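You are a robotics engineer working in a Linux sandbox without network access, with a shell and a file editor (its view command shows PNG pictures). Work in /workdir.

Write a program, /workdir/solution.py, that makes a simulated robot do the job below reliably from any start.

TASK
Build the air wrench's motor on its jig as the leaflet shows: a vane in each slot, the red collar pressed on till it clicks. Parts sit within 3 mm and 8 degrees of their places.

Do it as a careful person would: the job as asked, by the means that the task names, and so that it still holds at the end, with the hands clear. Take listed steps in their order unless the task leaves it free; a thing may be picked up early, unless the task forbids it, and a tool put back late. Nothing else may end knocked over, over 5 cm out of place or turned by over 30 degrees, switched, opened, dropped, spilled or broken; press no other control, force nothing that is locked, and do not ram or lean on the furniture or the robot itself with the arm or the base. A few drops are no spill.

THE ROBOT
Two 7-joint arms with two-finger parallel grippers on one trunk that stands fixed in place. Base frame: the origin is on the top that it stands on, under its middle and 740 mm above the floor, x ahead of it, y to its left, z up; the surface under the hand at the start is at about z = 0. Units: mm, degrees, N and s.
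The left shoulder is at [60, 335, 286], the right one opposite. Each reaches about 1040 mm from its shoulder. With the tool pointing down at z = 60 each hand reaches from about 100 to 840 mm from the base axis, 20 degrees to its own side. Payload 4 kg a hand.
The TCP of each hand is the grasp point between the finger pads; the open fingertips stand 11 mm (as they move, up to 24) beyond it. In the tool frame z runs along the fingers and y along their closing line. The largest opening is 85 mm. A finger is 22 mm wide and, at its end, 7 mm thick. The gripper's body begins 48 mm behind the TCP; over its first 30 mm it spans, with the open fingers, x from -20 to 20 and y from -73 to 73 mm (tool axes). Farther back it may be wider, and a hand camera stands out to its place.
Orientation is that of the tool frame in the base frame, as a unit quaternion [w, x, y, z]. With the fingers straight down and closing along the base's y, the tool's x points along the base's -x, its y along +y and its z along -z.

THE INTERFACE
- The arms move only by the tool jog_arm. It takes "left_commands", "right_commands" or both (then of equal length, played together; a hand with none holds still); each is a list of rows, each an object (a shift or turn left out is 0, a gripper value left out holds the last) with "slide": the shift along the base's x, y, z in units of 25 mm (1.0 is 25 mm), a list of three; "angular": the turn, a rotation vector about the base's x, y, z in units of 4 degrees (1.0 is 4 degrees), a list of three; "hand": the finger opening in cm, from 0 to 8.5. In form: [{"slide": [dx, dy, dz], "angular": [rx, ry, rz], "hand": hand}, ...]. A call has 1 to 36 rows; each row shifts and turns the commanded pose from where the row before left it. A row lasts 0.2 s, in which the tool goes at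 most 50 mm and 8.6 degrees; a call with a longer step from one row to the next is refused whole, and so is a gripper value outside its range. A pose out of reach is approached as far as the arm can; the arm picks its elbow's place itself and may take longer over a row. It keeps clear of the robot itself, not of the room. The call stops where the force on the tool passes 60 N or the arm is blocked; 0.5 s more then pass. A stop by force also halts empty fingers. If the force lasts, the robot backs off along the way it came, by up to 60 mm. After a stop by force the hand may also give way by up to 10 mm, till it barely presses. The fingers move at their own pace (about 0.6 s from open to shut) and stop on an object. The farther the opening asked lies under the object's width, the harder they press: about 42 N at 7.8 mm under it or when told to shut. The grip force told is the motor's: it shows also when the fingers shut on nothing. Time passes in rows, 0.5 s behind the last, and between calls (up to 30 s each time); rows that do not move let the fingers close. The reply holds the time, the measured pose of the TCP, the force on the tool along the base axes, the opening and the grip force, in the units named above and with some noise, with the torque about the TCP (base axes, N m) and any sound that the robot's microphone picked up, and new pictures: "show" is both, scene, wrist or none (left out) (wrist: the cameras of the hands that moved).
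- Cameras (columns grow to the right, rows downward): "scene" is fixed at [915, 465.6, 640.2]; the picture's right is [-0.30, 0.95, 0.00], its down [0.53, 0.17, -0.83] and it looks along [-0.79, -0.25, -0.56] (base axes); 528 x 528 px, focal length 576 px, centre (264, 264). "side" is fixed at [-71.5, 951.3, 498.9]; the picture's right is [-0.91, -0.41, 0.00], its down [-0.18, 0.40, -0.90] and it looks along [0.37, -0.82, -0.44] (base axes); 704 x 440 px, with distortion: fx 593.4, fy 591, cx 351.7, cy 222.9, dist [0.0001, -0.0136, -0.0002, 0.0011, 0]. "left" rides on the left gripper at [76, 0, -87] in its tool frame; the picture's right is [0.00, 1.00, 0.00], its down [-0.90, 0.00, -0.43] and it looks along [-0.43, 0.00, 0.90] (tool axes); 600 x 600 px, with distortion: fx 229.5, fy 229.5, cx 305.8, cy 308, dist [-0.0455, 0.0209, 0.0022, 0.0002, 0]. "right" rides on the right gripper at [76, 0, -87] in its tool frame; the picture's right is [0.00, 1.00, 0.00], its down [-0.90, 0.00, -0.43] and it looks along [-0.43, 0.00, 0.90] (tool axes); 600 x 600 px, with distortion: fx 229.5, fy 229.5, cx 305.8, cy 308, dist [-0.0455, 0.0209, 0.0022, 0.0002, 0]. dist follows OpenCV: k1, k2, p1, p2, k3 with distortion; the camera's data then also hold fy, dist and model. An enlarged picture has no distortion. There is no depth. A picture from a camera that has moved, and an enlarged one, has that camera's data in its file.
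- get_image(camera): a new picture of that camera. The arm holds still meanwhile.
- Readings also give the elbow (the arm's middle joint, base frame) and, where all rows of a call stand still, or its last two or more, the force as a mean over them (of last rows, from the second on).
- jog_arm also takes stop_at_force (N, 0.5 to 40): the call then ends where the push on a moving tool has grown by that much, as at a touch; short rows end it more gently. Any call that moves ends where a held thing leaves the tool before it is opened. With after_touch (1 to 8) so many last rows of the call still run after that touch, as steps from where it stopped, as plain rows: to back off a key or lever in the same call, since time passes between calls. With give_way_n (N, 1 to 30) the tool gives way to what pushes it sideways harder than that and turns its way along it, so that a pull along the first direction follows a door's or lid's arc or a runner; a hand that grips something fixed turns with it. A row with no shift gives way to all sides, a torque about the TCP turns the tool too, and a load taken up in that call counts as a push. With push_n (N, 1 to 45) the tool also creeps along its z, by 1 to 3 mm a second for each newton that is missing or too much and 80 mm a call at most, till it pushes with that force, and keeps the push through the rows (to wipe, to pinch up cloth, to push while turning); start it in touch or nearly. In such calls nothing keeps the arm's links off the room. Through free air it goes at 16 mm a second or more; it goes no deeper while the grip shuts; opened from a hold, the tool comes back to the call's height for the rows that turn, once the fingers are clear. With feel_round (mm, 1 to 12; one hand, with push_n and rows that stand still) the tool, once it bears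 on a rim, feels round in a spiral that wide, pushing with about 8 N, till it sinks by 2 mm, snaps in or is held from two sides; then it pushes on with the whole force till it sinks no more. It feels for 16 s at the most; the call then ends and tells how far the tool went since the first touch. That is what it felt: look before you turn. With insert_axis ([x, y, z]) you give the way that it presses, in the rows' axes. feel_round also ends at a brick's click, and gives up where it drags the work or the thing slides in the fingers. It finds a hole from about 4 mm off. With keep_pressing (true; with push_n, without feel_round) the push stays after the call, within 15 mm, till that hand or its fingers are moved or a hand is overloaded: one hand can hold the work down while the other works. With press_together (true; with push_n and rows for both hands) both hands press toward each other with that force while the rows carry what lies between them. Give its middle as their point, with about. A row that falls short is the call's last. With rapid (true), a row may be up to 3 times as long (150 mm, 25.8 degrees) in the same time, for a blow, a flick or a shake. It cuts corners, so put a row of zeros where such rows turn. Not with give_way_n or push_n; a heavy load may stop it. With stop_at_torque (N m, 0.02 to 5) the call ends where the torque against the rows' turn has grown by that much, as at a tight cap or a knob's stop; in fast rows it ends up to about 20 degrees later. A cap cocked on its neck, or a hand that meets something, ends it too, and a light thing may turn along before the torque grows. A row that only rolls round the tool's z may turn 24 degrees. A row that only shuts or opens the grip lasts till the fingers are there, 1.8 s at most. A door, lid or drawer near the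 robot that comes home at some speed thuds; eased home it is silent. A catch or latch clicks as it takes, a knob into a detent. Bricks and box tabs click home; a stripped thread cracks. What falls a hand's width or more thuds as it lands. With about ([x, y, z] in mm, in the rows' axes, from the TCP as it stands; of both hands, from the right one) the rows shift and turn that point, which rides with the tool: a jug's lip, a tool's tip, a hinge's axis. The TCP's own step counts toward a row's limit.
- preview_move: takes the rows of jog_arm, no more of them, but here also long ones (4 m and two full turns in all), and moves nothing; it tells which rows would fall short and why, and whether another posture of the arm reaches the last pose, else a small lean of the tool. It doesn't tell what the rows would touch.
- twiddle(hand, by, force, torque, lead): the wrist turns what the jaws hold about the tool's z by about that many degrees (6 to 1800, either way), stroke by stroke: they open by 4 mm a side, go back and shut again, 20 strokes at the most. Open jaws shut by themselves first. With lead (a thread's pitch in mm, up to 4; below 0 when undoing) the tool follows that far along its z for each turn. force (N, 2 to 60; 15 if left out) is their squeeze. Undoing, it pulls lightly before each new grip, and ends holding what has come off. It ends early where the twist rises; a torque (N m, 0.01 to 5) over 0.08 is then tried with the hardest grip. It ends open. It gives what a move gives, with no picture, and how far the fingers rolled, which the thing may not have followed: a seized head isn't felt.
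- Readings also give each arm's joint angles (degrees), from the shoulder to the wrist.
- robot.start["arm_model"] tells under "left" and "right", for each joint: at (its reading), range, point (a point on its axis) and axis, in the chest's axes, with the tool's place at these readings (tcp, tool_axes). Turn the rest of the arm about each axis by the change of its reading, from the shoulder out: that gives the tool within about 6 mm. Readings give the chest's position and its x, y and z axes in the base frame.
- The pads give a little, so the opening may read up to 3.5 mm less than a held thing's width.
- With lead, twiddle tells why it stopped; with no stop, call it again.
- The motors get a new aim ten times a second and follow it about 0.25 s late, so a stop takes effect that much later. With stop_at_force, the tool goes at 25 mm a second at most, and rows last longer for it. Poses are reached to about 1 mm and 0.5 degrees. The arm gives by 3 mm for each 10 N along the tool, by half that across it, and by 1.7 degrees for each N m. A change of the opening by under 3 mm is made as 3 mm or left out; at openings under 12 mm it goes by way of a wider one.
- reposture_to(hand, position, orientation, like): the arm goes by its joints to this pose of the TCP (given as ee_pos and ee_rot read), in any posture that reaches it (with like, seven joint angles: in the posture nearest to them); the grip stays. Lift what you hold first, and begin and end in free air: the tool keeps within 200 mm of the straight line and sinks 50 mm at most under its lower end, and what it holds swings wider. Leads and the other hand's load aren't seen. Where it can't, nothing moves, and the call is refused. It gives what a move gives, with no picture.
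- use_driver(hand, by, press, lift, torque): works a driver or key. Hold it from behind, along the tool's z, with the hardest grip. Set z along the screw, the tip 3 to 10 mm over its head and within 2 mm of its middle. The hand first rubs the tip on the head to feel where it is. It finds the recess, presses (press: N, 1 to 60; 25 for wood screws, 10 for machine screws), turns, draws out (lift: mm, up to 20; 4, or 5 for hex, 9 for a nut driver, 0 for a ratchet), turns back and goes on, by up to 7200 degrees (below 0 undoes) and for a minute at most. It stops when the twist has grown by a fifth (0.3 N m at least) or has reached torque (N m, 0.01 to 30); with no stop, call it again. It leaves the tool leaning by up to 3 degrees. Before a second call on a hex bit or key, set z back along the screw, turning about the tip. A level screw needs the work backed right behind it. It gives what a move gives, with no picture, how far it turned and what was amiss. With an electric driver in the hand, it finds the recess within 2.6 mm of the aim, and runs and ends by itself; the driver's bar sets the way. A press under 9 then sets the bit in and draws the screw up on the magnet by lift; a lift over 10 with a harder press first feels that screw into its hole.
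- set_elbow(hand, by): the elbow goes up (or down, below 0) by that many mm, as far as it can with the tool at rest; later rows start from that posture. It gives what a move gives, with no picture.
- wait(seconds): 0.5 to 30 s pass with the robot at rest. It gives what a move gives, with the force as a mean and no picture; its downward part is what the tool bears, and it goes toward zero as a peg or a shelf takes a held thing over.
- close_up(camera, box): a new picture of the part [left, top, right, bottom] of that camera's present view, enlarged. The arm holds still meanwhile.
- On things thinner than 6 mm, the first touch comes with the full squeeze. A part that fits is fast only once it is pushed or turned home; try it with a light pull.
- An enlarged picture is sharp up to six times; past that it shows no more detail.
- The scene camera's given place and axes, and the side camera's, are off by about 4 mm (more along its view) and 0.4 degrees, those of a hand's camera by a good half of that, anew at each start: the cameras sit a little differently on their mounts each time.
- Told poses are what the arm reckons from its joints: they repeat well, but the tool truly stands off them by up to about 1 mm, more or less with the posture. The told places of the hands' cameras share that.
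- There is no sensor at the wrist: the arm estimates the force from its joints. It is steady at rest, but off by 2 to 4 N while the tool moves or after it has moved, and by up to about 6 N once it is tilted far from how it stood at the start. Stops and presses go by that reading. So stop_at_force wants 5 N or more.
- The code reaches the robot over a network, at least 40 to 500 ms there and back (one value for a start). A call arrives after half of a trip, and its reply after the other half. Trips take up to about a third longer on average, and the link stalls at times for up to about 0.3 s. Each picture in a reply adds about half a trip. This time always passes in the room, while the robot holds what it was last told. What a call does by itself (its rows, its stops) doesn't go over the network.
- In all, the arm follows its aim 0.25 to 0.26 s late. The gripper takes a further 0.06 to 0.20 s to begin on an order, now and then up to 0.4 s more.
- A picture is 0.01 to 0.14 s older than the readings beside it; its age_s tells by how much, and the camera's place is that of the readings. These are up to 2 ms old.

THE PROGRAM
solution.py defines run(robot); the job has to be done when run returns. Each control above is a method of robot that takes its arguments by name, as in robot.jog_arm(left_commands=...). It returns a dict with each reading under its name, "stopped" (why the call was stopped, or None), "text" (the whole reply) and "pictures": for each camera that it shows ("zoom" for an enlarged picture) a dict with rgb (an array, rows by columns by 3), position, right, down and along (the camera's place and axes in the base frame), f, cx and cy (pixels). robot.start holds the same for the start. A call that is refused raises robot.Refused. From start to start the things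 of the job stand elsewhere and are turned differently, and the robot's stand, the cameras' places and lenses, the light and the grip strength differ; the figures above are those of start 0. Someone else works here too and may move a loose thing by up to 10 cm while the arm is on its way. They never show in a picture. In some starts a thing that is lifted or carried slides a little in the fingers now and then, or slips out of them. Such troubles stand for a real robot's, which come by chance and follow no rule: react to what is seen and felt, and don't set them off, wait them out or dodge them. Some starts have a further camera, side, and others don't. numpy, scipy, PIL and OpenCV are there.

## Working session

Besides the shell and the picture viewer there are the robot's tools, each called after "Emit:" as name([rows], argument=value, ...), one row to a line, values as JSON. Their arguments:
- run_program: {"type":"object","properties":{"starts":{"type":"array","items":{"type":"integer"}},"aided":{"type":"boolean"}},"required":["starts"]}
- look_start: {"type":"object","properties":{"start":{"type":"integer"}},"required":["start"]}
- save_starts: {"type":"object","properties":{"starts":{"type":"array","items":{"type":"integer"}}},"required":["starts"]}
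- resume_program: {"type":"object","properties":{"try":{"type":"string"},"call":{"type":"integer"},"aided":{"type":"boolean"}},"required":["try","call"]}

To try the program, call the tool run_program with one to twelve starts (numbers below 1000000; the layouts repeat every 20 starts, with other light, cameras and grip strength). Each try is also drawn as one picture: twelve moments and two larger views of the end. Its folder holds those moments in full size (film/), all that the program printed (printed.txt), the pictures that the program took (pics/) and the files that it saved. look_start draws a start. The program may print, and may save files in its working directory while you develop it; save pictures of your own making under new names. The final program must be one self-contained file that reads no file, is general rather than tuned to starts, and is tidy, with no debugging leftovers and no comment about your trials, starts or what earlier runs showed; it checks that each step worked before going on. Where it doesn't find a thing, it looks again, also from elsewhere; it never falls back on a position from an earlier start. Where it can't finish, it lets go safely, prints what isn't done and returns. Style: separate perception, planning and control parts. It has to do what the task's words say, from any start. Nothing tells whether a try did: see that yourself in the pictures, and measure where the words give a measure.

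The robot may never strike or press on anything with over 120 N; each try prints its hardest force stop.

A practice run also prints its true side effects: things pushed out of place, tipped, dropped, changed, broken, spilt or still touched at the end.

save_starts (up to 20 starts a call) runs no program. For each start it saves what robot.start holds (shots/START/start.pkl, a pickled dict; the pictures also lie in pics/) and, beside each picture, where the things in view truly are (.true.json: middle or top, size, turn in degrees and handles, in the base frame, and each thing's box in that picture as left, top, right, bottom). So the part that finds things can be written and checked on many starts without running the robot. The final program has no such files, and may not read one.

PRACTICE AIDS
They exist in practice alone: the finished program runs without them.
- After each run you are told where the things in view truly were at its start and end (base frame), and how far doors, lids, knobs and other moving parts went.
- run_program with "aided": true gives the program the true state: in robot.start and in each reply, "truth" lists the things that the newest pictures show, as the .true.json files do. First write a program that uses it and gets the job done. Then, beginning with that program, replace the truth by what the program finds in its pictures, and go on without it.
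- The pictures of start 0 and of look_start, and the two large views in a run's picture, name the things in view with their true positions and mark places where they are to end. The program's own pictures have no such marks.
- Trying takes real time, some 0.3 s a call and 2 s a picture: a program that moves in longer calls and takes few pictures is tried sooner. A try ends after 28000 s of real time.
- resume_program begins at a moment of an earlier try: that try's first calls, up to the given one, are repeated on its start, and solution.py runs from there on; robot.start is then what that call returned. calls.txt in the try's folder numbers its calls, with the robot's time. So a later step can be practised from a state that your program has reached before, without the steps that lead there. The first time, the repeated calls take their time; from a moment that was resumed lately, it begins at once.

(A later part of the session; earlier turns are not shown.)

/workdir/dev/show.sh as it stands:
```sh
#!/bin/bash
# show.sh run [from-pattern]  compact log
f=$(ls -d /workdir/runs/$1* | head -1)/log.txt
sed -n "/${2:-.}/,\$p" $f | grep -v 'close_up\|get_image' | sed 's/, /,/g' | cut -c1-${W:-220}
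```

```bash
cd /workdir && W=190 dev/show.sh 023 | head -32;  W=200 dev/show.sh 023 '== alloy' | grep -v '^  #'
```

```text
== bed [0.7,0.2,1.4,0.9,3.9,0.8] @378 cpu 1 dow(24,-2,60 y1 t1) bro(1,-1,38 y-0 t0) rot(1,-1,73 y180 t0) cyl(1,-1,66 y-2 t0) van(-11,-7,67 y-59 t0) van(-14,8,67 y-123 t0) van(-0,-13,67 y-0 t
  #380 t555.2 l n27  2.1 [243.7,10.9,152.4] F [-2.1,-0.8,-0.7] w 20.8 q [88,22,37,115,-18,48,-101]  
mark rotor [0.57 0.25 0.  ] 0.63 fit 0.8
  #382 t557.0 l n4   [244.7,11.1,141.5] F [-1.2,-0.6,-0.5] w 20.8 q [87,23,36,116,-19,46,-99]  
  #383 t559.0 l n7 {'stop_at_force': 7.0}  [244.1,11.0,130.6] F [-1.9,-1.7,-1.0] w 20.8 q [86,25,35,117,-20,44,-98]  
  #384 t560.3 l n1  0.0 [244.1,10.8,130.9] F [-1.9,-1.4,-0.2] w 12.0 q [86,25,36,117,-20,44,-99]  
  #385 t568.2 l n36   [244.4,10.7,130.9] F [-0.8,1.4,0.4] w 12.0 q [58,22,-3,116,2,42,22]  
  #386 t573.6 l n24   [244.4,10.6,131.0] F [-0.7,-2.6,0.5] w 11.6 q [38,25,-28,115,17,43,104]  
  #387 t574.6 l n1  2.1 [244.4,11.1,130.8] F [-0.3,0.1,1.0] w 21.2 q [38,25,-28,115,17,43,104]  
  #388 t576.0 l n4   [244.7,11.1,151.9] F [-1.1,-0.3,-1.1] w 21.2 q [37,23,-30,114,16,47,106]  
seat [0.05 0.57 0.  ] [ 0.    0.   17.92] fit 0.83 colours 0.0
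  #391 t579.7 l n13   [231.7,85.7,154.6] F [-1.7,-1.2,-0.7] w 21.2 q [47,12,-9,126,3,42,23]  
seat [0.11 0.61 0.  ] [ 0.    0.   18.03] fit 0.57 colours 0.0
  #394 t583.3 l n13   [225.3,3.5,154.8] F [0.1,-0.1,0.9] w 21.2 q [72,19,12,115,-5,46,-77]  
seat [0.18 1.03 0.  ] [ 0.    0.   12.35] fit 0.58 colours 0.09
seat [0.68 0.91 0.  ] [ 0.    0.   20.29] fit 0.58 colours 0.0
  #398 t586.2 l n8   [186.5,59.9,154.5] F [0.4,-0.7,-1.5] w 21.2 q [63,12,-2,126,1,42,-25]  
seat [0.05 0.86 0.  ] [ 0.   0.  20.5] fit 0.61 colours 0.0
  #401 t589.9 l n13   [234.2,-6.3,154.7] F [-0.8,-1.1,-0.5] w 21.2 q [78,21,21,113,-10,47,-112]  
seat [0.33 0.89 0.  ] [ 0.   0.  20.8] fit 0.5 colours 0.0
  #404 t596.9 l n26   [258.7,23.1,154.3] F [-1.3,-1.0,-0.5] w 21.2 q [36,22,-27,114,14,47,69]  
seat [0.59 0.77 0.  ] [ 0.    0.   20.86] fit 0.59 colours 0.0
seat [-0.07  0.69  0.  ] [ 0.    0.   21.11] fit 0.72 colours 0.0
  #408 t600.6 l n8   [231.4,85.5,154.4] F [-1.3,-0.2,-0.1] w 21.2 q [42,13,-15,126,5,42,21]  
seat [0.03 0.6  0.  ] [ 0.    0.   21.11] fit 0.54 colours 0.0
  #411 t604.2 l n13   [225.5,3.7,154.7] F [-1.1,0.1,0.4] w 21.2 q [68,19,7,115,-3,46,-79]  
seat [0.24 0.42 0.  ] [ 0.    0.   21.02] fit 0.54 colours 0.0
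  #414 t609.5 l n21   [260.8,23.7,154.9] F [-1.1,0.7,-1.1] w 21.2 q [33,23,-31,114,16,48,68]  
seat [-0.01  0.88  0.  ] [ 0.    0.   20.95] fit 0.65 colours 0.0
seat [0.61 1.1  0.  ] [ 0.    0.   21.27] fit 0.84 colours 0.0
  #418 t612.4 l n8   [232.1,85.5,154.6] F [-0.8,-0.3,0.2] w 21.2 q [39,13,-18,125,6,42,19]  
seat [0.06 1.35 0.  ] [ 0.    0.   16.17] fit 0.61 colours 0.0
== alloy end plate 0.0 @578 cpu 9 dow(24,-2,60 y1 t2) bro(1,0,38 y-2 t0) rot(1,-1,73 y65 t0) cyl(1,0,66 y-5 t0) van(-1,15,67 y-166 t0) van(12,7,67 y131 t0) van(-13,5,67 y-105 t0) van(-17,11,67 y-39 t0
plan right 5.9 lean 0 goal [244.44  10.58  89.  ]
confirm [ 325.29 -338.43    0.  ] -10.9 was [ 324.49 -337.07    0.  ] -12.28 fit 0.82 colours 0.78
hold [-0.24  0.18 22.47] moved [-0.31  0.18  0.27] [ 0.07 -0.15  0.05] fit 0.95 true ([0.7,0.5,-0.2],0) tilt 0.27
mark shaft [-0.08 -0.1   0.  ] 0.0 fit 1.0
mark dowel [ 0.08 -2.55  0.  ] 0.0 fit 1.0
hold [-0.36 -0.23 22.22] moved [-0.12 -0.41 -0.25] [-0.02 -0.    0.04] fit 1.0 true ([0.2,-0.2,-0.0],0) tilt 0.16
hold [-0.08 -0.1  22.27] moved [0.28 0.13 0.05] [-0.02 -0.03 -0.02] fit 1.0 true ([0.1,0.6,-0.6],0) tilt 0.18
lowered [244.93  10.71  88.83] [244.54  10.44  89.  ]
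seat [0.48 0.22 0.19] [ 0.07  0.04 -4.99] fit 0.96 colours 0.77
== bearing 0.0 @607 cpu 11 dow(24,-2,60 y1 t1) bro(1,0,38 y-2 t0) rot(1,-1,73 y65 t0) cyl(1,0,66 y-5 t0) van(-1,15,67 y-166 t0) van(12,7,67 y131 t0) van(-13,5,67 y-105 t0) van(-17,11,67 y-39 t0) van(-
plan right 3.9 lean 0 goal [244.44  10.58  99.4 ]
confirm [379.34  89.72   0.  ] 0.0 was [378.86  90.6    0.  ] 0.0 fit 0.95 colours 1.0
hold [-0.83  0.04 27.73] moved [-0.4   0.04  0.73] [-0.39  0.08  0.  ] fit 0.98 true ([0.6,0.1,-0.5],0) tilt 0.35
mark shaft [-0.15  0.02  0.  ] 0.0 fit 0.91
lowered [244.92  10.85 109.97] [244.3   10.52  99.4 ]
mark shaft [ 0.29 -0.27  0.  ] 0.0 fit 0.93
touch 17.32
pressed -0.38 False
seat [ 0.25 -0.41  0.  ] [0. 0. 0.] fit 0.99 colours 0.88
== collar 0.0 @649 cpu 13 dow(24,-2,60 y1 t1) bro(1,0,38 y-2 t0) rot(1,-1,73 y65 t0) cyl(1,0,66 y-5 t0) van(-1,15,67 y-167 t0) van(12,7,67 y131 t0) van(-13,5,67 y-106 t0) van(-17,11,67 y-39 t0) van(-1
plan right 21.1 lean 30 goal [244.44  10.58 101.  ]
confirm [  34.13 -211.66    0.  ] 0.0 was [  33.78 -211.93    0.  ] 0.0 fit 0.96 colours 1.0
hold [ 8.32 -0.13 29.89] moved [-0.94 -0.13  1.41] [ 0.13 -0.19  0.  ] fit 1.0 true ([1.3,0.4,-0.5],0) tilt 0.44
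mark shaft [-0.46 -0.17  0.  ] 0.0 fit 1.0
lowered [244.01  10.46 101.93] [244.13  10.2  101.  ]
mark shaft [ 0.17 -0.09  0.  ] 0.0 fit 1.0
touch 1.32
pressed -0.48 True
seat [-0.59 -0.02  0.  ] [0. 0. 0.] fit 0.97 colours 0.99
```

```bash
cd /workdir && wc -l src/* && ls runs | tail -5 && ls runs/023_start3 runs/023_start3/pics | head -80
```

```text
  146 src/10_head.py
   85 src/11_shapes.py
   95 src/20_view.py
  133 src/21_patterns.py
  307 src/22_edges.py
   66 src/23_finding.py
   80 src/30_room.py
  342 src/31_plans.py
  255 src/40_arm.py
  194 src/41_scout.py
  284 src/42_job.py
 1987 total
019_start3
020_start3
021_start3
022_start3
023_start3
runs/023_start3:
calls.txt
film
film.png
log.txt
pics
printed.txt
solution.py
state_0378.pkl
state_0439.pkl
state_0499.pkl
state_0558.pkl
state_0578.pkl
state_0607.pkl
state_0649.pkl

runs/023_start3/pics:
428_zoom.json
428_zoom.png
431_zoom.json
431_zoom.png
440_zoom.json
440_zoom.png
443_zoom.json
443_zoom.png
446_zoom.json
446_zoom.png
447_zoom.json
447_zoom.png
450_zoom.json
450_zoom.png
453_zoom.json
453_zoom.png
456_zoom.json
456_zoom.png
457_zoom.json
457_zoom.png
460_zoom.json
460_zoom.png
464_zoom.json
464_zoom.png
467_zoom.json
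467_zoom.png
468_zoom.json
468_zoom.png
471_zoom.json
471_zoom.png
474_zoom.json
474_zoom.png
477_zoom.json
477_zoom.png
478_zoom.json
478_zoom.png
481_zoom.json
481_zoom.png
482_zoom.json
482_zoom.png
485_zoom.json
485_zoom.png
488_zoom.json
488_zoom.png
491_zoom.json
491_zoom.png
496_zoom.json
496_zoom.png
504_zoom.json
504_zoom.png
507_zoom.json
507_zoom.png
508_zoom.json
508_zoom.png
511_zoom.json
511_zoom.png
514_zoom.json
514_zoom.png
519_zoom.json
519_zoom.png
520_zoom.json
520_zoom.png
523_zoom.json
```

```bash
cd /workdir && cat src/10_head.py src/11_shapes.py src/20_view.py
```

```text
"""Builds the air wrench's motor on its jig, in the order of the leaflet.

The file has four parts: geometry (what the things are like), perception (where they
are), planning (how to take and carry them) and control (the moves and the job itself).
Units are mm, degrees and N. A pose is a 4 x 4 matrix.
"""
from collections import Counter
from dataclasses import dataclass, field
from functools import cached_property, lru_cache

import cv2
import numpy as np
from scipy.optimize import least_squares
from scipy.spatial.transform import Rotation


# ======================================================================================
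# Geometry
# ======================================================================================

def shift(x=0.0, y=0.0, z=0.0):
    pose = np.eye(4)
    pose[:3, 3] = x, y, z
    return pose


def screw(motion):
    """The pose for a shift and a rotation vector, six numbers in all."""
    pose = shift(*motion[:3])
    pose[:3, :3] = cv2.Rodrigues(np.radians(np.asarray(motion[3:], float)))[0]
    return pose


def turn(x=0.0, y=0.0, z=0.0):
    return screw([0, 0, 0, x, y, z])


def upright(position, yaw=0.0):
    return shift(*position) @ turn(z=yaw)


def inverse(pose):
    result = np.eye(4)
    result[:3, :3] = pose[:3, :3].T
    result[:3, 3] = -pose[:3, :3].T @ pose[:3, 3]
    return result


def moved(pose, points):
    return np.asarray(points, float) @ pose[:3, :3].T + pose[:3, 3]


def origin(pose):
    return pose[:3, 3].copy()


def rotation_vector(pose):
    return Rotation.from_matrix(pose[:3, :3]).as_rotvec(degrees=True)


def bearing_of(vector):
    return np.degrees(np.arctan2(vector[1], vector[0]))


def heading(pose):
    """The turn about the vertical, told by the pose's y axis."""
    return bearing_of(pose[:3, 1]) - 90.0


def tilt_of(pose):
    return np.degrees(np.arccos(np.clip(pose[2, 2], -1, 1)))


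def direction(angle):
    return np.array([np.cos(np.radians(angle)), np.sin(np.radians(angle)), 0.0])


def wrapped(angle, period=360.0):
    return (angle + period / 2) % period - period / 2


def length(vector):
    return float(np.linalg.norm(vector))


def apart(first, second):
    """The distance between two poses' origins."""
    return length(first[:3, 3] - second[:3, 3])


def angle_between(first, second):
    return length(rotation_vector(first @ inverse(second)))


# A part's origin is the middle of its underside, z is its axis and x points to its dowel
# hole, along a slot (rotor) or along its width (vane). The jig's origin is on the bench.
JIG_FLOOR = 30.0
JIG_RIM = 33.6
PIN_OFFSET = 23.0       # from the motor's axis to the dowel
BORE_OFFSET = -3.5      # from the motor's axis to that of the cylinder's bore
ROTOR_SHOULDER = 55.7   # the top of the slotted body, above the rotor's lower end
ROTOR_STUB = 12.0
VANE_RADIUS = 11.6      # from the motor's axis to a vane's middle
SLOT_ANGLES = (30, -30, 90, -90, 150, -150)
POCKET_FLOOR = 8.0      # where the vanes stand in their rack and the dowel in its stand
RACK_TOP = 20.0
RACK_POCKETS = (-75, -45, -15, 15, 45, 75)
STAND_TOP = 22.0
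STAND_POCKET = -35.0


@dataclass(frozen=True)
class Kind:
    name: str
    height: float
    width: float     # between the fingers
    tips: float      # height of the fingertips on the part when it is held
    seat: float      # height of its underside in the built motor
    period: float    # the turn about its axis after which it looks the same; 0 if round
    bulk: tuple      # cylinders that contain it: radius, bottom, top
    colour: str
    chamfer: float = 0.5
    pressed: bool = False    # whether it is a push fit

    @property
    def top(self):
        """The height of its top in the built motor."""
        return self.seat + self.height

    @property
    def lying(self):
        """Its pose when it lies on its side with its top toward x and its thickest length at the origin."""
        radius, bottom, top = max(self.bulk)
        if self is VANE:
            return shift(z=self.width / 2) @ turn(y=90) @ turn(z=90) @ shift(z=-self.height / 2)
        return shift(z=radius) @ turn(y=90) @ shift(z=-(bottom + top) / 2)


DOWEL = Kind("dowel", 92, 5, 72, 14.0, 0, ((2.5, 0, 92),), "grey", 1.0, pressed=True)
BRONZE = Kind("bronze end plate", 15, 58, 5.2, 30.0, 360, ((29, 0, 12), (16, 12, 15)), "orange")
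ROTOR = Kind("rotor", 80, 12, 61, 33.0, 60, ((6, 0, 80), (16.5, ROTOR_STUB, ROTOR_SHOULDER)), "grey", 1.0)
CYLINDER = Kind("cylinder", 47, 58, 25, 42.0, 360, ((29, 0, 47),), "dark")
VANE = Kind("vane", 43, 3, 34, 45.0, 180, ((4.75, 0, 43),), "orange")
ALLOY = Kind("alloy end plate", 12, 58, 2.8, 89.0, 360, ((29, 0, 12),), "bright")
BEARING = Kind("bearing", 8, 28, 2.8, 93.0, 0, ((14, 0, 8),), "blue", pressed=True)
COLLAR = Kind("collar", 9, 22, 2.8, 101.0, 0, ((11, 0, 9),), "red", pressed=True)


class Shape:
    """Boxes and cylinders, with points on their edges, for telling how near two things come."""

    def __init__(self, frames, halves, rounds, outlines):
        self.frames, self.halves, self.rounds, self.outlines = frames, halves, rounds, outlines
        self.points = np.vstack(outlines)

    def __add__(self, other):
        return Shape(np.vstack([self.frames, other.frames]), np.vstack([self.halves, other.halves]),
                     np.hstack([self.rounds, other.rounds]), self.outlines + other.outlines)

    def at(self, pose):
        return Shape(pose @ self.frames, self.halves, self.rounds, [moved(pose, each) for each in self.outlines])

    def distances(self, points):
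        """From each point to the shape; below 0 inside it."""
        local = abs((points[None] - self.frames[:, None, :3, 3]) @ self.frames[:, :3, :3])
        local[self.rounds, :, :2] = np.linalg.norm(local[self.rounds, :, :2], axis=-1, keepdims=True) * [1, 0]
        excess = local - self.halves[:, None]
        return (np.linalg.norm(np.maximum(excess, 0), axis=-1) + np.minimum(excess.max(axis=-1), 0)).min(axis=0)

    @cached_property
    def ball(self):
        middle = self.points.mean(axis=0)
        return middle, np.linalg.norm(self.points - middle, axis=1).max()

    def gaps(self, things, far=20.0):
        """The distance to each of the things, told exactly up to far."""
        gaps = self.distances(np.array([thing.ball[0] for thing in things])) - [thing.ball[1] for thing in things]
        for k in np.flatnonzero(gaps < far):
            gaps[k] = min(self.distances(things[k].points).min(), things[k].distances(self.points).min())
        return np.minimum(gaps, far)


def box(x, y, z):
    """A box, given by its extent along each axis."""
    spans = np.sort(np.array([x, y, z], float), axis=1)
    edges = []
    for axis in range(3):
        ticks = list(spans)
        ticks[axis] = np.linspace(*spans[axis], int(np.clip(np.ptp(spans[axis]) / 15, 2, 12)))
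        edges.append(np.stack(np.meshgrid(*ticks), axis=-1).reshape(-1, 3))
    return Shape(shift(*spans.mean(axis=1))[None], np.ptp(spans, axis=1)[None] / 2, np.array([False]),
                 [np.unique(np.vstack(edges), axis=0)])


def post(radius, bottom, top):
    rims = [radius * direction(angle) + [0, 0, z] for angle in range(0, 360, 15 if radius > 8 else 45)
            for z in (bottom, (bottom + top) / 2, top)]
    return Shape(shift(z=(bottom + top) / 2)[None], np.array([[radius, radius, (top - bottom) / 2]]),
                 np.array([True]), [np.array(rims)])


def joined(shapes):
    return sum(shapes[1:], shapes[0])


FINGER_HALF_WIDTH = 11.0
WRIST_BEHIND = 309.5


def tip_reach(opening):
    """How far the fingertips stand beyond the TCP: they swing on links of fixed length."""
    return np.sqrt(57.15 ** 2 - (opening / 2 - 4.9) ** 2) - 32.5


@lru_cache(maxsize=None)
def hand_shape(opening):
    """The gripper with its camera and the wrist, in the tool frame."""
    inner, tip, pad = opening / 2, tip_reach(opening), (-FINGER_HALF_WIDTH, FINGER_HALF_WIDTH)
    finger = (box(pad, (inner, inner + 7), (tip - 5, tip)) + box(pad, (inner, inner + 13), (tip - 35, tip - 5))
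              + box((-16, 16), (inner, inner + 31), (-48, tip - 35)))
    return (finger + finger.at(turn(z=180)) + box((-20, 20), (-73, 73), (-78, -48))
            + box((54, 98), (-23, 23), (-112, -65)) + box((-61, 60), (-25, 25), (-122, -84))
            + post(46, -WRIST_BEHIND - 45, -78))


@lru_cache(maxsize=None)
def part_shape(kind, padding=0.0):
    if kind is VANE:
        half_x, half_y = kind.bulk[0][0] + padding, kind.width / 2 + padding
        return box((-half_x, half_x), (-half_y, half_y), (0, kind.height + padding))
    return joined([post(radius + padding, bottom, top + padding) for radius, bottom, top in kind.bulk])


# ======================================================================================
# Perception: pictures
# ======================================================================================

class View:
    """One picture, with its camera's pose and lens."""

    def __init__(self, picture, correction, mat=None):
        self.rgb = np.asarray(picture["rgb"])
        self.open = np.ones(self.rgb.shape[:2], np.float32)    # 0 where the hand hides the room
        left, _, right = np.linalg.svd(np.column_stack([picture[k] for k in ("right", "down", "along")]))
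        self.told = shift(*picture["position"])
        self.told[:3, :3] = left @ right
        self.pose = self.told @ correction
        self.focal = np.array([picture["f"], picture.get("fy", picture["f"])])
        self.centre = np.array([picture["cx"], picture["cy"]])
        self.lens = picture.get("dist")
        self.mat = self._mat_colour() if mat is None else mat

    def _mat_colour(self):
        """The colour of the bench's teal mat, against which all others are judged."""
        pixels = self.rgb[::3, ::3].reshape(-1, 3).astype(float)
        teal = (pixels[:, 1] > 1.15 * pixels[:, 0]) & (pixels[:, 1] > 60) & (pixels[:, 2] < 1.25 * pixels[:, 1])
        if teal.sum() < 50:
            return np.array([125.0, 175.0, 175.0])
        pixels = pixels[teal]
        return np.median(pixels[pixels[:, 1] >= np.percentile(pixels[:, 1], 30)], axis=0)

    def project(self, points, pose=None):
        pose = self.pose if pose is None else pose
        local = (np.asarray(points, float) - pose[:3, 3]) @ pose[:3, :3]
        flat = local[..., :2] / np.maximum(local[..., 2:], 1e-3)
        if self.lens is not None:
            k1, k2, p1, p2, k3 = self.lens
            x, y = np.clip(flat[..., 0], -3, 3), np.clip(flat[..., 1], -3, 3)
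            r2 = x * x + y * y
            scale = 1 + r2 * (k1 + r2 * (k2 + r2 * k3))
            flat = np.stack([x * scale + 2 * p1 * x * y + p2 * (r2 + 2 * x * x),
                             y * scale + 2 * p2 * x * y + p1 * (r2 + 2 * y * y)], axis=-1)
        return flat * self.focal + self.centre

    def shows(self, pixels, margin=2):
        rows, columns = self.rgb.shape[:2]
        return np.all((pixels > margin) & (pixels < [columns - margin, rows - margin]), axis=-1)

    def hide(self, solids):
        """Marks as hidden what lies behind these convex solids, each given by points."""
        for points in solids:
            points = points[(points - origin(self.pose)) @ self.pose[:3, 2] > 10]
            if len(points) > 2:
                corners = np.clip(self.project(points), -3000, 3000).astype(np.int32)
                cv2.fillConvexPoly(self.open, cv2.convexHull(corners), 0.0)

    def pixels_per_mm(self, point):
        return self.focal[0] / max(1.0, (np.asarray(point) - origin(self.pose)) @ self.pose[:3, 2])

    @staticmethod
    def sample(image, pixels):
        """The image's values at pixel positions of any shape."""
        flat = np.clip(pixels.reshape(-1, 2) - 0.5, -9, 9000).astype(np.float32)
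        padded = np.resize(flat, (len(flat) // 512 + 1, 512, 2))
        values = cv2.remap(image, padded, None, cv2.INTER_LINEAR, borderMode=cv2.BORDER_REPLICATE)
        return values.reshape(-1, *image.shape[2:])[:len(flat)].reshape(*pixels.shape[:-1], *image.shape[2:])

    @cached_property
    def tones(self):
        """The picture for finding edges: smoothed, with its dark range stretched."""
        return cv2.GaussianBlur(np.sqrt(self.rgb / self.mat).astype(np.float32), (0, 0), 0.8)

    @cached_property
    def colours(self):
        """For each named colour, how much each pixel looks like it (0 to 1)."""
        ratio = np.log(cv2.GaussianBlur(self.rgb.astype(np.float32), (0, 0), 0.6) / self.mat + 0.03)
        light = ratio[..., 1]
        red, blue = ratio[..., 0] - light, ratio[..., 2] - light

        def ramp(value, zero, one):
            return np.clip((value - zero) / (one - zero), 0, 1).astype(np.float32)

        grey = ramp(red, 0.09, 0.17) * ramp(red, 0.55, 0.42) * ramp(abs(blue - 0.03), 0.2, 0.12)
        return {
            "mat": ramp(abs(red), 0.15, 0.08) * ramp(abs(blue), 0.09, 0.04) * ramp(light, -1.0, -0.6),
            "grey": grey,
            "bright": grey * ramp(light, -0.15, 0.1),
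            "slate": grey * ramp(light, -0.05, -0.2) * ramp(blue, 0.01, 0.04),
            "dark": ramp(light, -0.3, -0.5) * ramp(red, 0.55, 0.42) * np.maximum(grey, ramp(light, -0.7, -1.0)),
            "paper": ramp(red, 0.12, 0.2) * ramp(red, 0.55, 0.45) * ramp(blue, 0.0, -0.025) * ramp(blue, -0.25, -0.15)
                     * ramp(light, -0.6, -0.3),
            "orange": ramp(red, 0.3, 0.5) * ramp(blue, -0.15, -0.35),
            "yellow": ramp(red, 0.25, 0.35) * ramp(red, 0.75, 0.6) * ramp(blue, -0.2, -0.5),
            "red": ramp(red, 0.55, 0.85) * ramp(blue, -0.28, -0.14),
            "blue": ramp(blue, 0.13, 0.3),
        }
```

```bash
cd /workdir && cat src/42_job.py
```

```text
# ======================================================================================
# Control: the job
# ======================================================================================

class Job:
    TRIES = 12
    NUDGES = ((0, 0), (0, 0), (0.7, 0), (-0.7, 0), (0, 0.7), (0, -0.7))    # in the tool's x and y, after each miss
    PAST_GATE = 4.5
    LEEWAY = 1.8          # how far from its seat a part may end
    PRESSING_FORCE = 50.0
    SHAFT_GAP = 15.5      # the opening with which the fingers press beside the shaft

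    def __init__(self, robot):
        self.crew = Crew(robot)
        self.bench, self.scout = self.crew.bench, Scout(self.crew)
        self.shunned, self.misses = [], Counter()    # what went wrong with the present part

    def do(self):
        self.scout.survey()
        for part in self.bench.parts:
            if part.kind is ALLOY:
                self.bed_vanes()
            self.build_in(part)

    def build_in(self, part):
        self.shunned, self.misses = [], Counter()
        for arm in self.crew.arms.values():
            arm.clicked = False
        for _ in range(self.TRIES):
            note("==", part.kind.name, part.angle, checkpoint(self))
            try:
                if not part.inserted:
                    self.bring(part)
                if part.inserted:
                    self.secure(self.crew.arms[self.crew.busy], part)
                    part.built = True
                    return
            except Setback as setback:
                print(f"{part.kind.name}: {setback}")
                note("SETBACK", setback)
                self.take_stock(part)
        raise Unfinished(f"the {part.kind.name} won't go in")

    def take_stock(self, part):
        """After a setback: if the part has left the fingers, notes where to look for it first."""
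        arm = self.crew.holder()
        if arm is not None and not arm.grips():
            where = arm.pose @ arm.held
            arm.load, part.pose, self.scout.last_seen = None, part.pocket, origin(where)
            part.inserted = length((origin(where) - origin(self.bench.seat(part)))[:2]) < 5
            arm.grip(arm.load_width + RELEASE_GAP)

    def bring(self, part):
        """Takes the part into the motor or, if it can't go there as it is held, to where it can be taken better."""
        arm = self.crew.holder() or self.take(part)
        goal = self.goal_for(arm, seat_goals(self.bench, part))
        if goal is None:
            self.put_down(arm)
        else:
            self.insert(arm, goal)

    def secure(self, arm, part):
        """Presses the part home if it is a push fit, and makes sure that it sits as it should."""
        there = not part.kind.pressed or self.press_home(arm, part)
        pose = self.scout.check_seat(arm, part) if there else None
        if pose is None:
            part.inserted, part.pose, self.scout.last_seen = False, part.pocket, origin(self.bench.jig)
            raise Setback("it isn't in the motor")
        part.pose = pose
        if pose[2, 3] > part.kind.seat + self.LEEWAY or tilt_of(pose) > 3:
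            part.inserted, part.pose = False, upright(origin(pose), heading(pose))
            raise Setback("it stands proud")

    def take(self, part):
        """Picks the part up, if possible so that it can go straight into the motor. Gives the arm that has it."""
        if part.pose is None:
            self.scout.search(self.scout.last_seen)
        plan = self.plan_for(part)
        arm, width = self.crew.use(plan.side), grip_width(part.kind, part.lying)
        planned = part.pose
        self.shunned.append(plan)
        self.crew.travel(arm, hover_over(part, planned @ plan.grasp), width + APPROACH_GAP)
        if not arm.can_follow(straight(arm.aim, raised(planned @ plan.grasp, TRAVEL_HEIGHT + 5), 35)):
            raise Setback("the arm couldn't lift it from there")
        self.shunned.pop()
        self.scout.confirm(arm, part)
        tool = part.pose @ plan.grasp
        arm.glide(raised(hover_over(part, tool), 6 - HOVER))
        arm.feel_along(straight(arm.aim, raised(tool, 3), 4) + straight(raised(tool, 3), tool, 1))
        if arm.pose[2, 3] > tool[2, 3] + 1.5:
            self.shunned.append(plan)
            raise Setback("the fingers met something on their way down")
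        arm.grip(0)
        if abs(arm.opening - width + 1) > 2.5:
            arm.grip(width + APPROACH_GAP)
            raise Setback("the fingers didn't close on it")
        arm.load, arm.held, arm.load_width = part, inverse(plan.grasp), width
        arm.held[[0, 2], 3] = (inverse(arm.pose) @ part.pose)[[0, 2], 3]
        arm.rise(part_shape(part.kind).at(part.pose).points[:, 2].min() + 20)
        return arm

    def plan_for(self, part):
        def allowed(plan):
            return not any(plan.side == other.side and angle_between(plan.grasp, other.grasp) < 25 for other in self.shunned)

        crew = self.crew
        for goals in ([] if part.lying else [seat_goals]) + [lambda *given: resting_goals(*given, crew.reaches)]:
            plan = next(filter(allowed, transfers(self.bench, part, goals(self.bench, part), crew.reaches, crew.busy)), None)
            if plan is not None:
                note("plan", plan.side, round(plan.cost, 1), "lean", round(180 - tilt_of(plan.grasp)), "goal", origin(plan.goal))
                return plan
        raise Unfinished(f"there is no way to take the {part.kind.name}")

    def goal_for(self, arm, goals):
        """The best of the goals for the part as it sits in the fingers, or None."""
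        arm.load.pose = arm.pose @ arm.held
        plans = transfers(self.bench, arm.load, goals, {arm.side: arm.reach}, arm.side, (arm.held, arm.load_width))
        return plans[0].goal if plans else None

    def put_down(self, arm):
        """Stands the part on the bench or in its pocket, to be taken anew."""
        part = arm.load
        self.scout.check_hold(arm)
        goal = self.goal_for(arm, resting_goals(self.bench, part, self.crew.reaches))
        if goal is None:
            raise Unfinished(f"there is no place to put the {part.kind.name} down")
        self.crew.travel(arm, raised(goal, 30) @ inverse(arm.held))
        self.scout.check_hold(arm)
        mouth = {VANE: RACK_TOP, DOWEL: STAND_TOP}.get(part.kind, 0.0)
        self.pass_gate(arm, "rest", raised(goal, mouth - goal[2, 3]), goal[2, 3])
        self.set_down(arm, goal, 1.5)
        self.shunned = []

    def insert(self, arm, goal):
        """Takes the part in the fingers down into the motor and lets it go."""
        part, kind = arm.load, arm.load.kind
        self.crew.travel(arm, lookout(self.bench, arm.reach, kind, goal, arm.held))
        self.scout.check_hold(arm)
        goal = self.goal_for(arm, seat_goals(self.bench, part))
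        if goal is None:
            raise Setback("it has slid too far in the fingers")
        way = gates(self.bench, part, goal, {mark: self.scout.sight(arm, mark) for mark in MARKS[kind]})
        arm.glide(raised(way[0], (arm.aim @ arm.held)[2, 3] - way[0][2, 3]) @ inverse(arm.held), 20)
        for number, gate in enumerate(way):
            self.pass_gate(arm, number, gate, goal[2, 3])
        last = raised(way[-1], goal[2, 3] - way[-1][2, 3])
        self.set_down(arm, last, 1.5 if goal[2, 3] < kind.seat + 1 else 0.0, tight=kind.pressed)
        part.inserted = True

    def lower(self, arm, pose, force=Arm.TOUCH):
        """Takes the part in the fingers down to this pose, unless it touches."""
        tool = pose @ inverse(arm.held)
        if arm.aim[2, 3] > tool[2, 3] + 0.3:
            sideways = length((origin(tool) - origin(arm.aim))[:2])
            near = blend(tool, arm.aim, min(1.0, 3.0 / apart(tool, arm.aim)))
            arm.feel_along(straight(arm.aim, near, 1.5 if sideways > 1.5 else 4) + straight(near, tool, 0.8), force)

    def pass_gate(self, arm, name, gate, lowest):
        """Takes the part through one narrow place, and makes sure that it is through."""
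        nudge = self.NUDGES[self.misses[name] % len(self.NUDGES)]
        gate = shift(*(nudge[0] * direction(heading(arm.aim) + 180) + nudge[1] * direction(heading(arm.aim) + 90))) @ gate
        above, depth = (arm.aim @ arm.held)[2, 3] - gate[2, 3], min(self.PAST_GATE, gate[2, 3] - lowest)
        # It lines up early, for the dowel is loose in its hole and easiest to set upright from high up.
        for height in [above - 8] * int(above > 13) + [2, -depth]:
            self.lower(arm, raised(gate, height))
        if depth > 3 and self.highest_edge(arm) > gate[2, 3] - 2:
            self.misses[name] += 1
            self.draw_out(arm)
            raise Setback("it didn't go in")

    def highest_edge(self, arm):
        """The height of the held part's underside. A wide one swings in the fingers before anything is felt."""
        if arm.load.kind.period != 360:
            return (arm.pose @ arm.held)[2, 3]
        pose = self.scout.check_hold(arm)
        return pose[2, 3] + PIN_OFFSET * np.sin(np.radians(tilt_of(pose)))

    def set_down(self, arm, pose, beyond, tight=False):
        """Lowers the part to this pose, or up to beyond it till it touches, and lets it go.

        A tight part is only started, as far as a light push takes it.
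        """
        self.lower(arm, raised(pose, -beyond), 2 * Arm.TOUCH if tight else Arm.TOUCH)
        note("lowered", origin(arm.pose @ arm.held), origin(pose))
        if not tight and (arm.pose @ arm.held)[2, 3] > pose[2, 3] + 2:
            self.draw_out(arm)
            raise Setback("it sticks on its way down")
        self.let_go(arm, pose)

    def let_go(self, arm, pose):
        arm.load.pose, arm.load = pose, None
        arm.grip(arm.load_width + RELEASE_GAP)
        arm.rise(TRAVEL_HEIGHT)

    def draw_out(self, arm):
        """Sets the part upright and lifts it clear."""
        pose = arm.aim @ arm.held
        level = upright(origin(pose) + [0, 0, 3], heading(pose))
        arm.follow(straight(arm.aim, level @ inverse(arm.held), 1))
        arm.rise(TRAVEL_HEIGHT - 6)

    def press_home(self, arm, part):
        """Presses a part down to its seat with the fingertips. Tells whether they found anything to press."""
        kind = part.kind
        opening = 0.0 if kind is DOWEL else self.SHAFT_GAP
        home = pressing_pose(self.bench, part, opening, arm.reach, arm.aim @ turn(z=70 * self.misses["press"]))
        self.crew.travel(arm, raised(home, TRAVEL_HEIGHT - kind.top), opening)
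        if kind is not DOWEL:
            home[:2, 3] = self.scout.sight(arm, "shaft")[:2, 3]
        arm.glide(raised(home, TRAVEL_HEIGHT - 4 - kind.top))
        touched = not arm.feel_along(straight(arm.aim, raised(home, -3), 1.5))
        note("touch", arm.pose[2, 3] - home[2, 3])
        lowest = home[2, 3] - 3
        proud = arm.press(self.PRESSING_FORCE, lowest, lowest if kind is COLLAR else home[2, 3] + 1) - home[2, 3] if touched else -3
        note("pressed", proud, arm.clicked)
        arm.rise(TRAVEL_HEIGHT)
        if proud > self.LEEWAY or (kind is COLLAR and touched and not arm.clicked):
            self.misses["press"] += 1
            raise Setback("it isn't home yet")
        return proud > -3

    def bed_vanes(self):
        """If a vane stands out of its slot, turns the rotor so that the bore pushes it back in."""
        vanes = [part for part in self.bench.parts if part.kind is VANE]
        for _ in range(4):
            note("== bed", [round(apart(vane.pose, self.bench.seat(vane)), 1) for vane in vanes], checkpoint(self))
            if all(apart(vane.pose, self.bench.seat(vane)) < self.LEEWAY for vane in vanes):
                return
            try:
                arm = self.turn_rotor()
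                poses = [self.scout.check_seat(arm, vane) for vane in vanes]
                if any(pose is None for pose in poses):
                    raise Setback("can't see them all")
                for vane, pose in zip(vanes, poses):
                    vane.pose = pose
            except Setback as setback:
                print(f"vanes: {setback}")
                note("SETBACK", setback)
        print("A vane may still stand out of its slot.")

    def turn_rotor(self):
        """Turns the rotor by its shaft, to end with its slots where the leaflet has them. Gives the arm."""
        side, tool, angle = rotor_stroke(self.bench, self.crew.reaches, self.crew.busy)
        arm = self.crew.use(side)
        self.crew.travel(arm, raised(tool, TRAVEL_HEIGHT - DOWEL.top), ROTOR.width + RELEASE_GAP)
        rotor = self.scout.sight(arm, ROTOR)
        tool[:2, 3] = rotor[:2, 3]
        angle -= wrapped(heading(rotor) - heading(self.bench.seat(self.bench.part(ROTOR))), ROTOR.period)
        arm.glide(raised(tool, 10))
        if not arm.feel_along(straight(arm.aim, tool, 1.5)):
            raise Setback("the fingers met something on their way down")
        arm.grip(0)
        arm.jog([tool @ turn(z=-share * angle) for share in np.linspace(0, 1, 60)])
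        arm.grip(ROTOR.width + RELEASE_GAP)
        arm.rise(TRAVEL_HEIGHT)
        return arm

    def clear(self):
        """Takes the hands away, after putting down what they still hold."""
        arm = self.crew.holder()
        if arm is not None:
            try:
                self.put_down(arm)
            except (Setback, Unfinished) as reason:
                print(f"Setting it down where it is: {reason}.")
        if arm is not None and arm.load is not None:
            arm.feel_along(straight(arm.aim, raised(arm.aim, -arm.shape().at(arm.aim).points[:, 2].min()), 4))
            self.let_go(arm, arm.pose @ arm.held)
        for arm in self.crew.arms.values():
            if not arm.parked:
                self.crew.park(arm)


def run(robot):
    job = Job(robot)
    for step in (job.do, job.clear):
        try:
            step()
        except (Unfinished, Setback, robot.Refused) as reason:
            print(f"Stopped: {reason}.")
    left = [part.kind.name for part in job.bench.parts if not part.built]
    print("Not built in: " + ", ".join(left) + "." if left else "The motor is built.")
```

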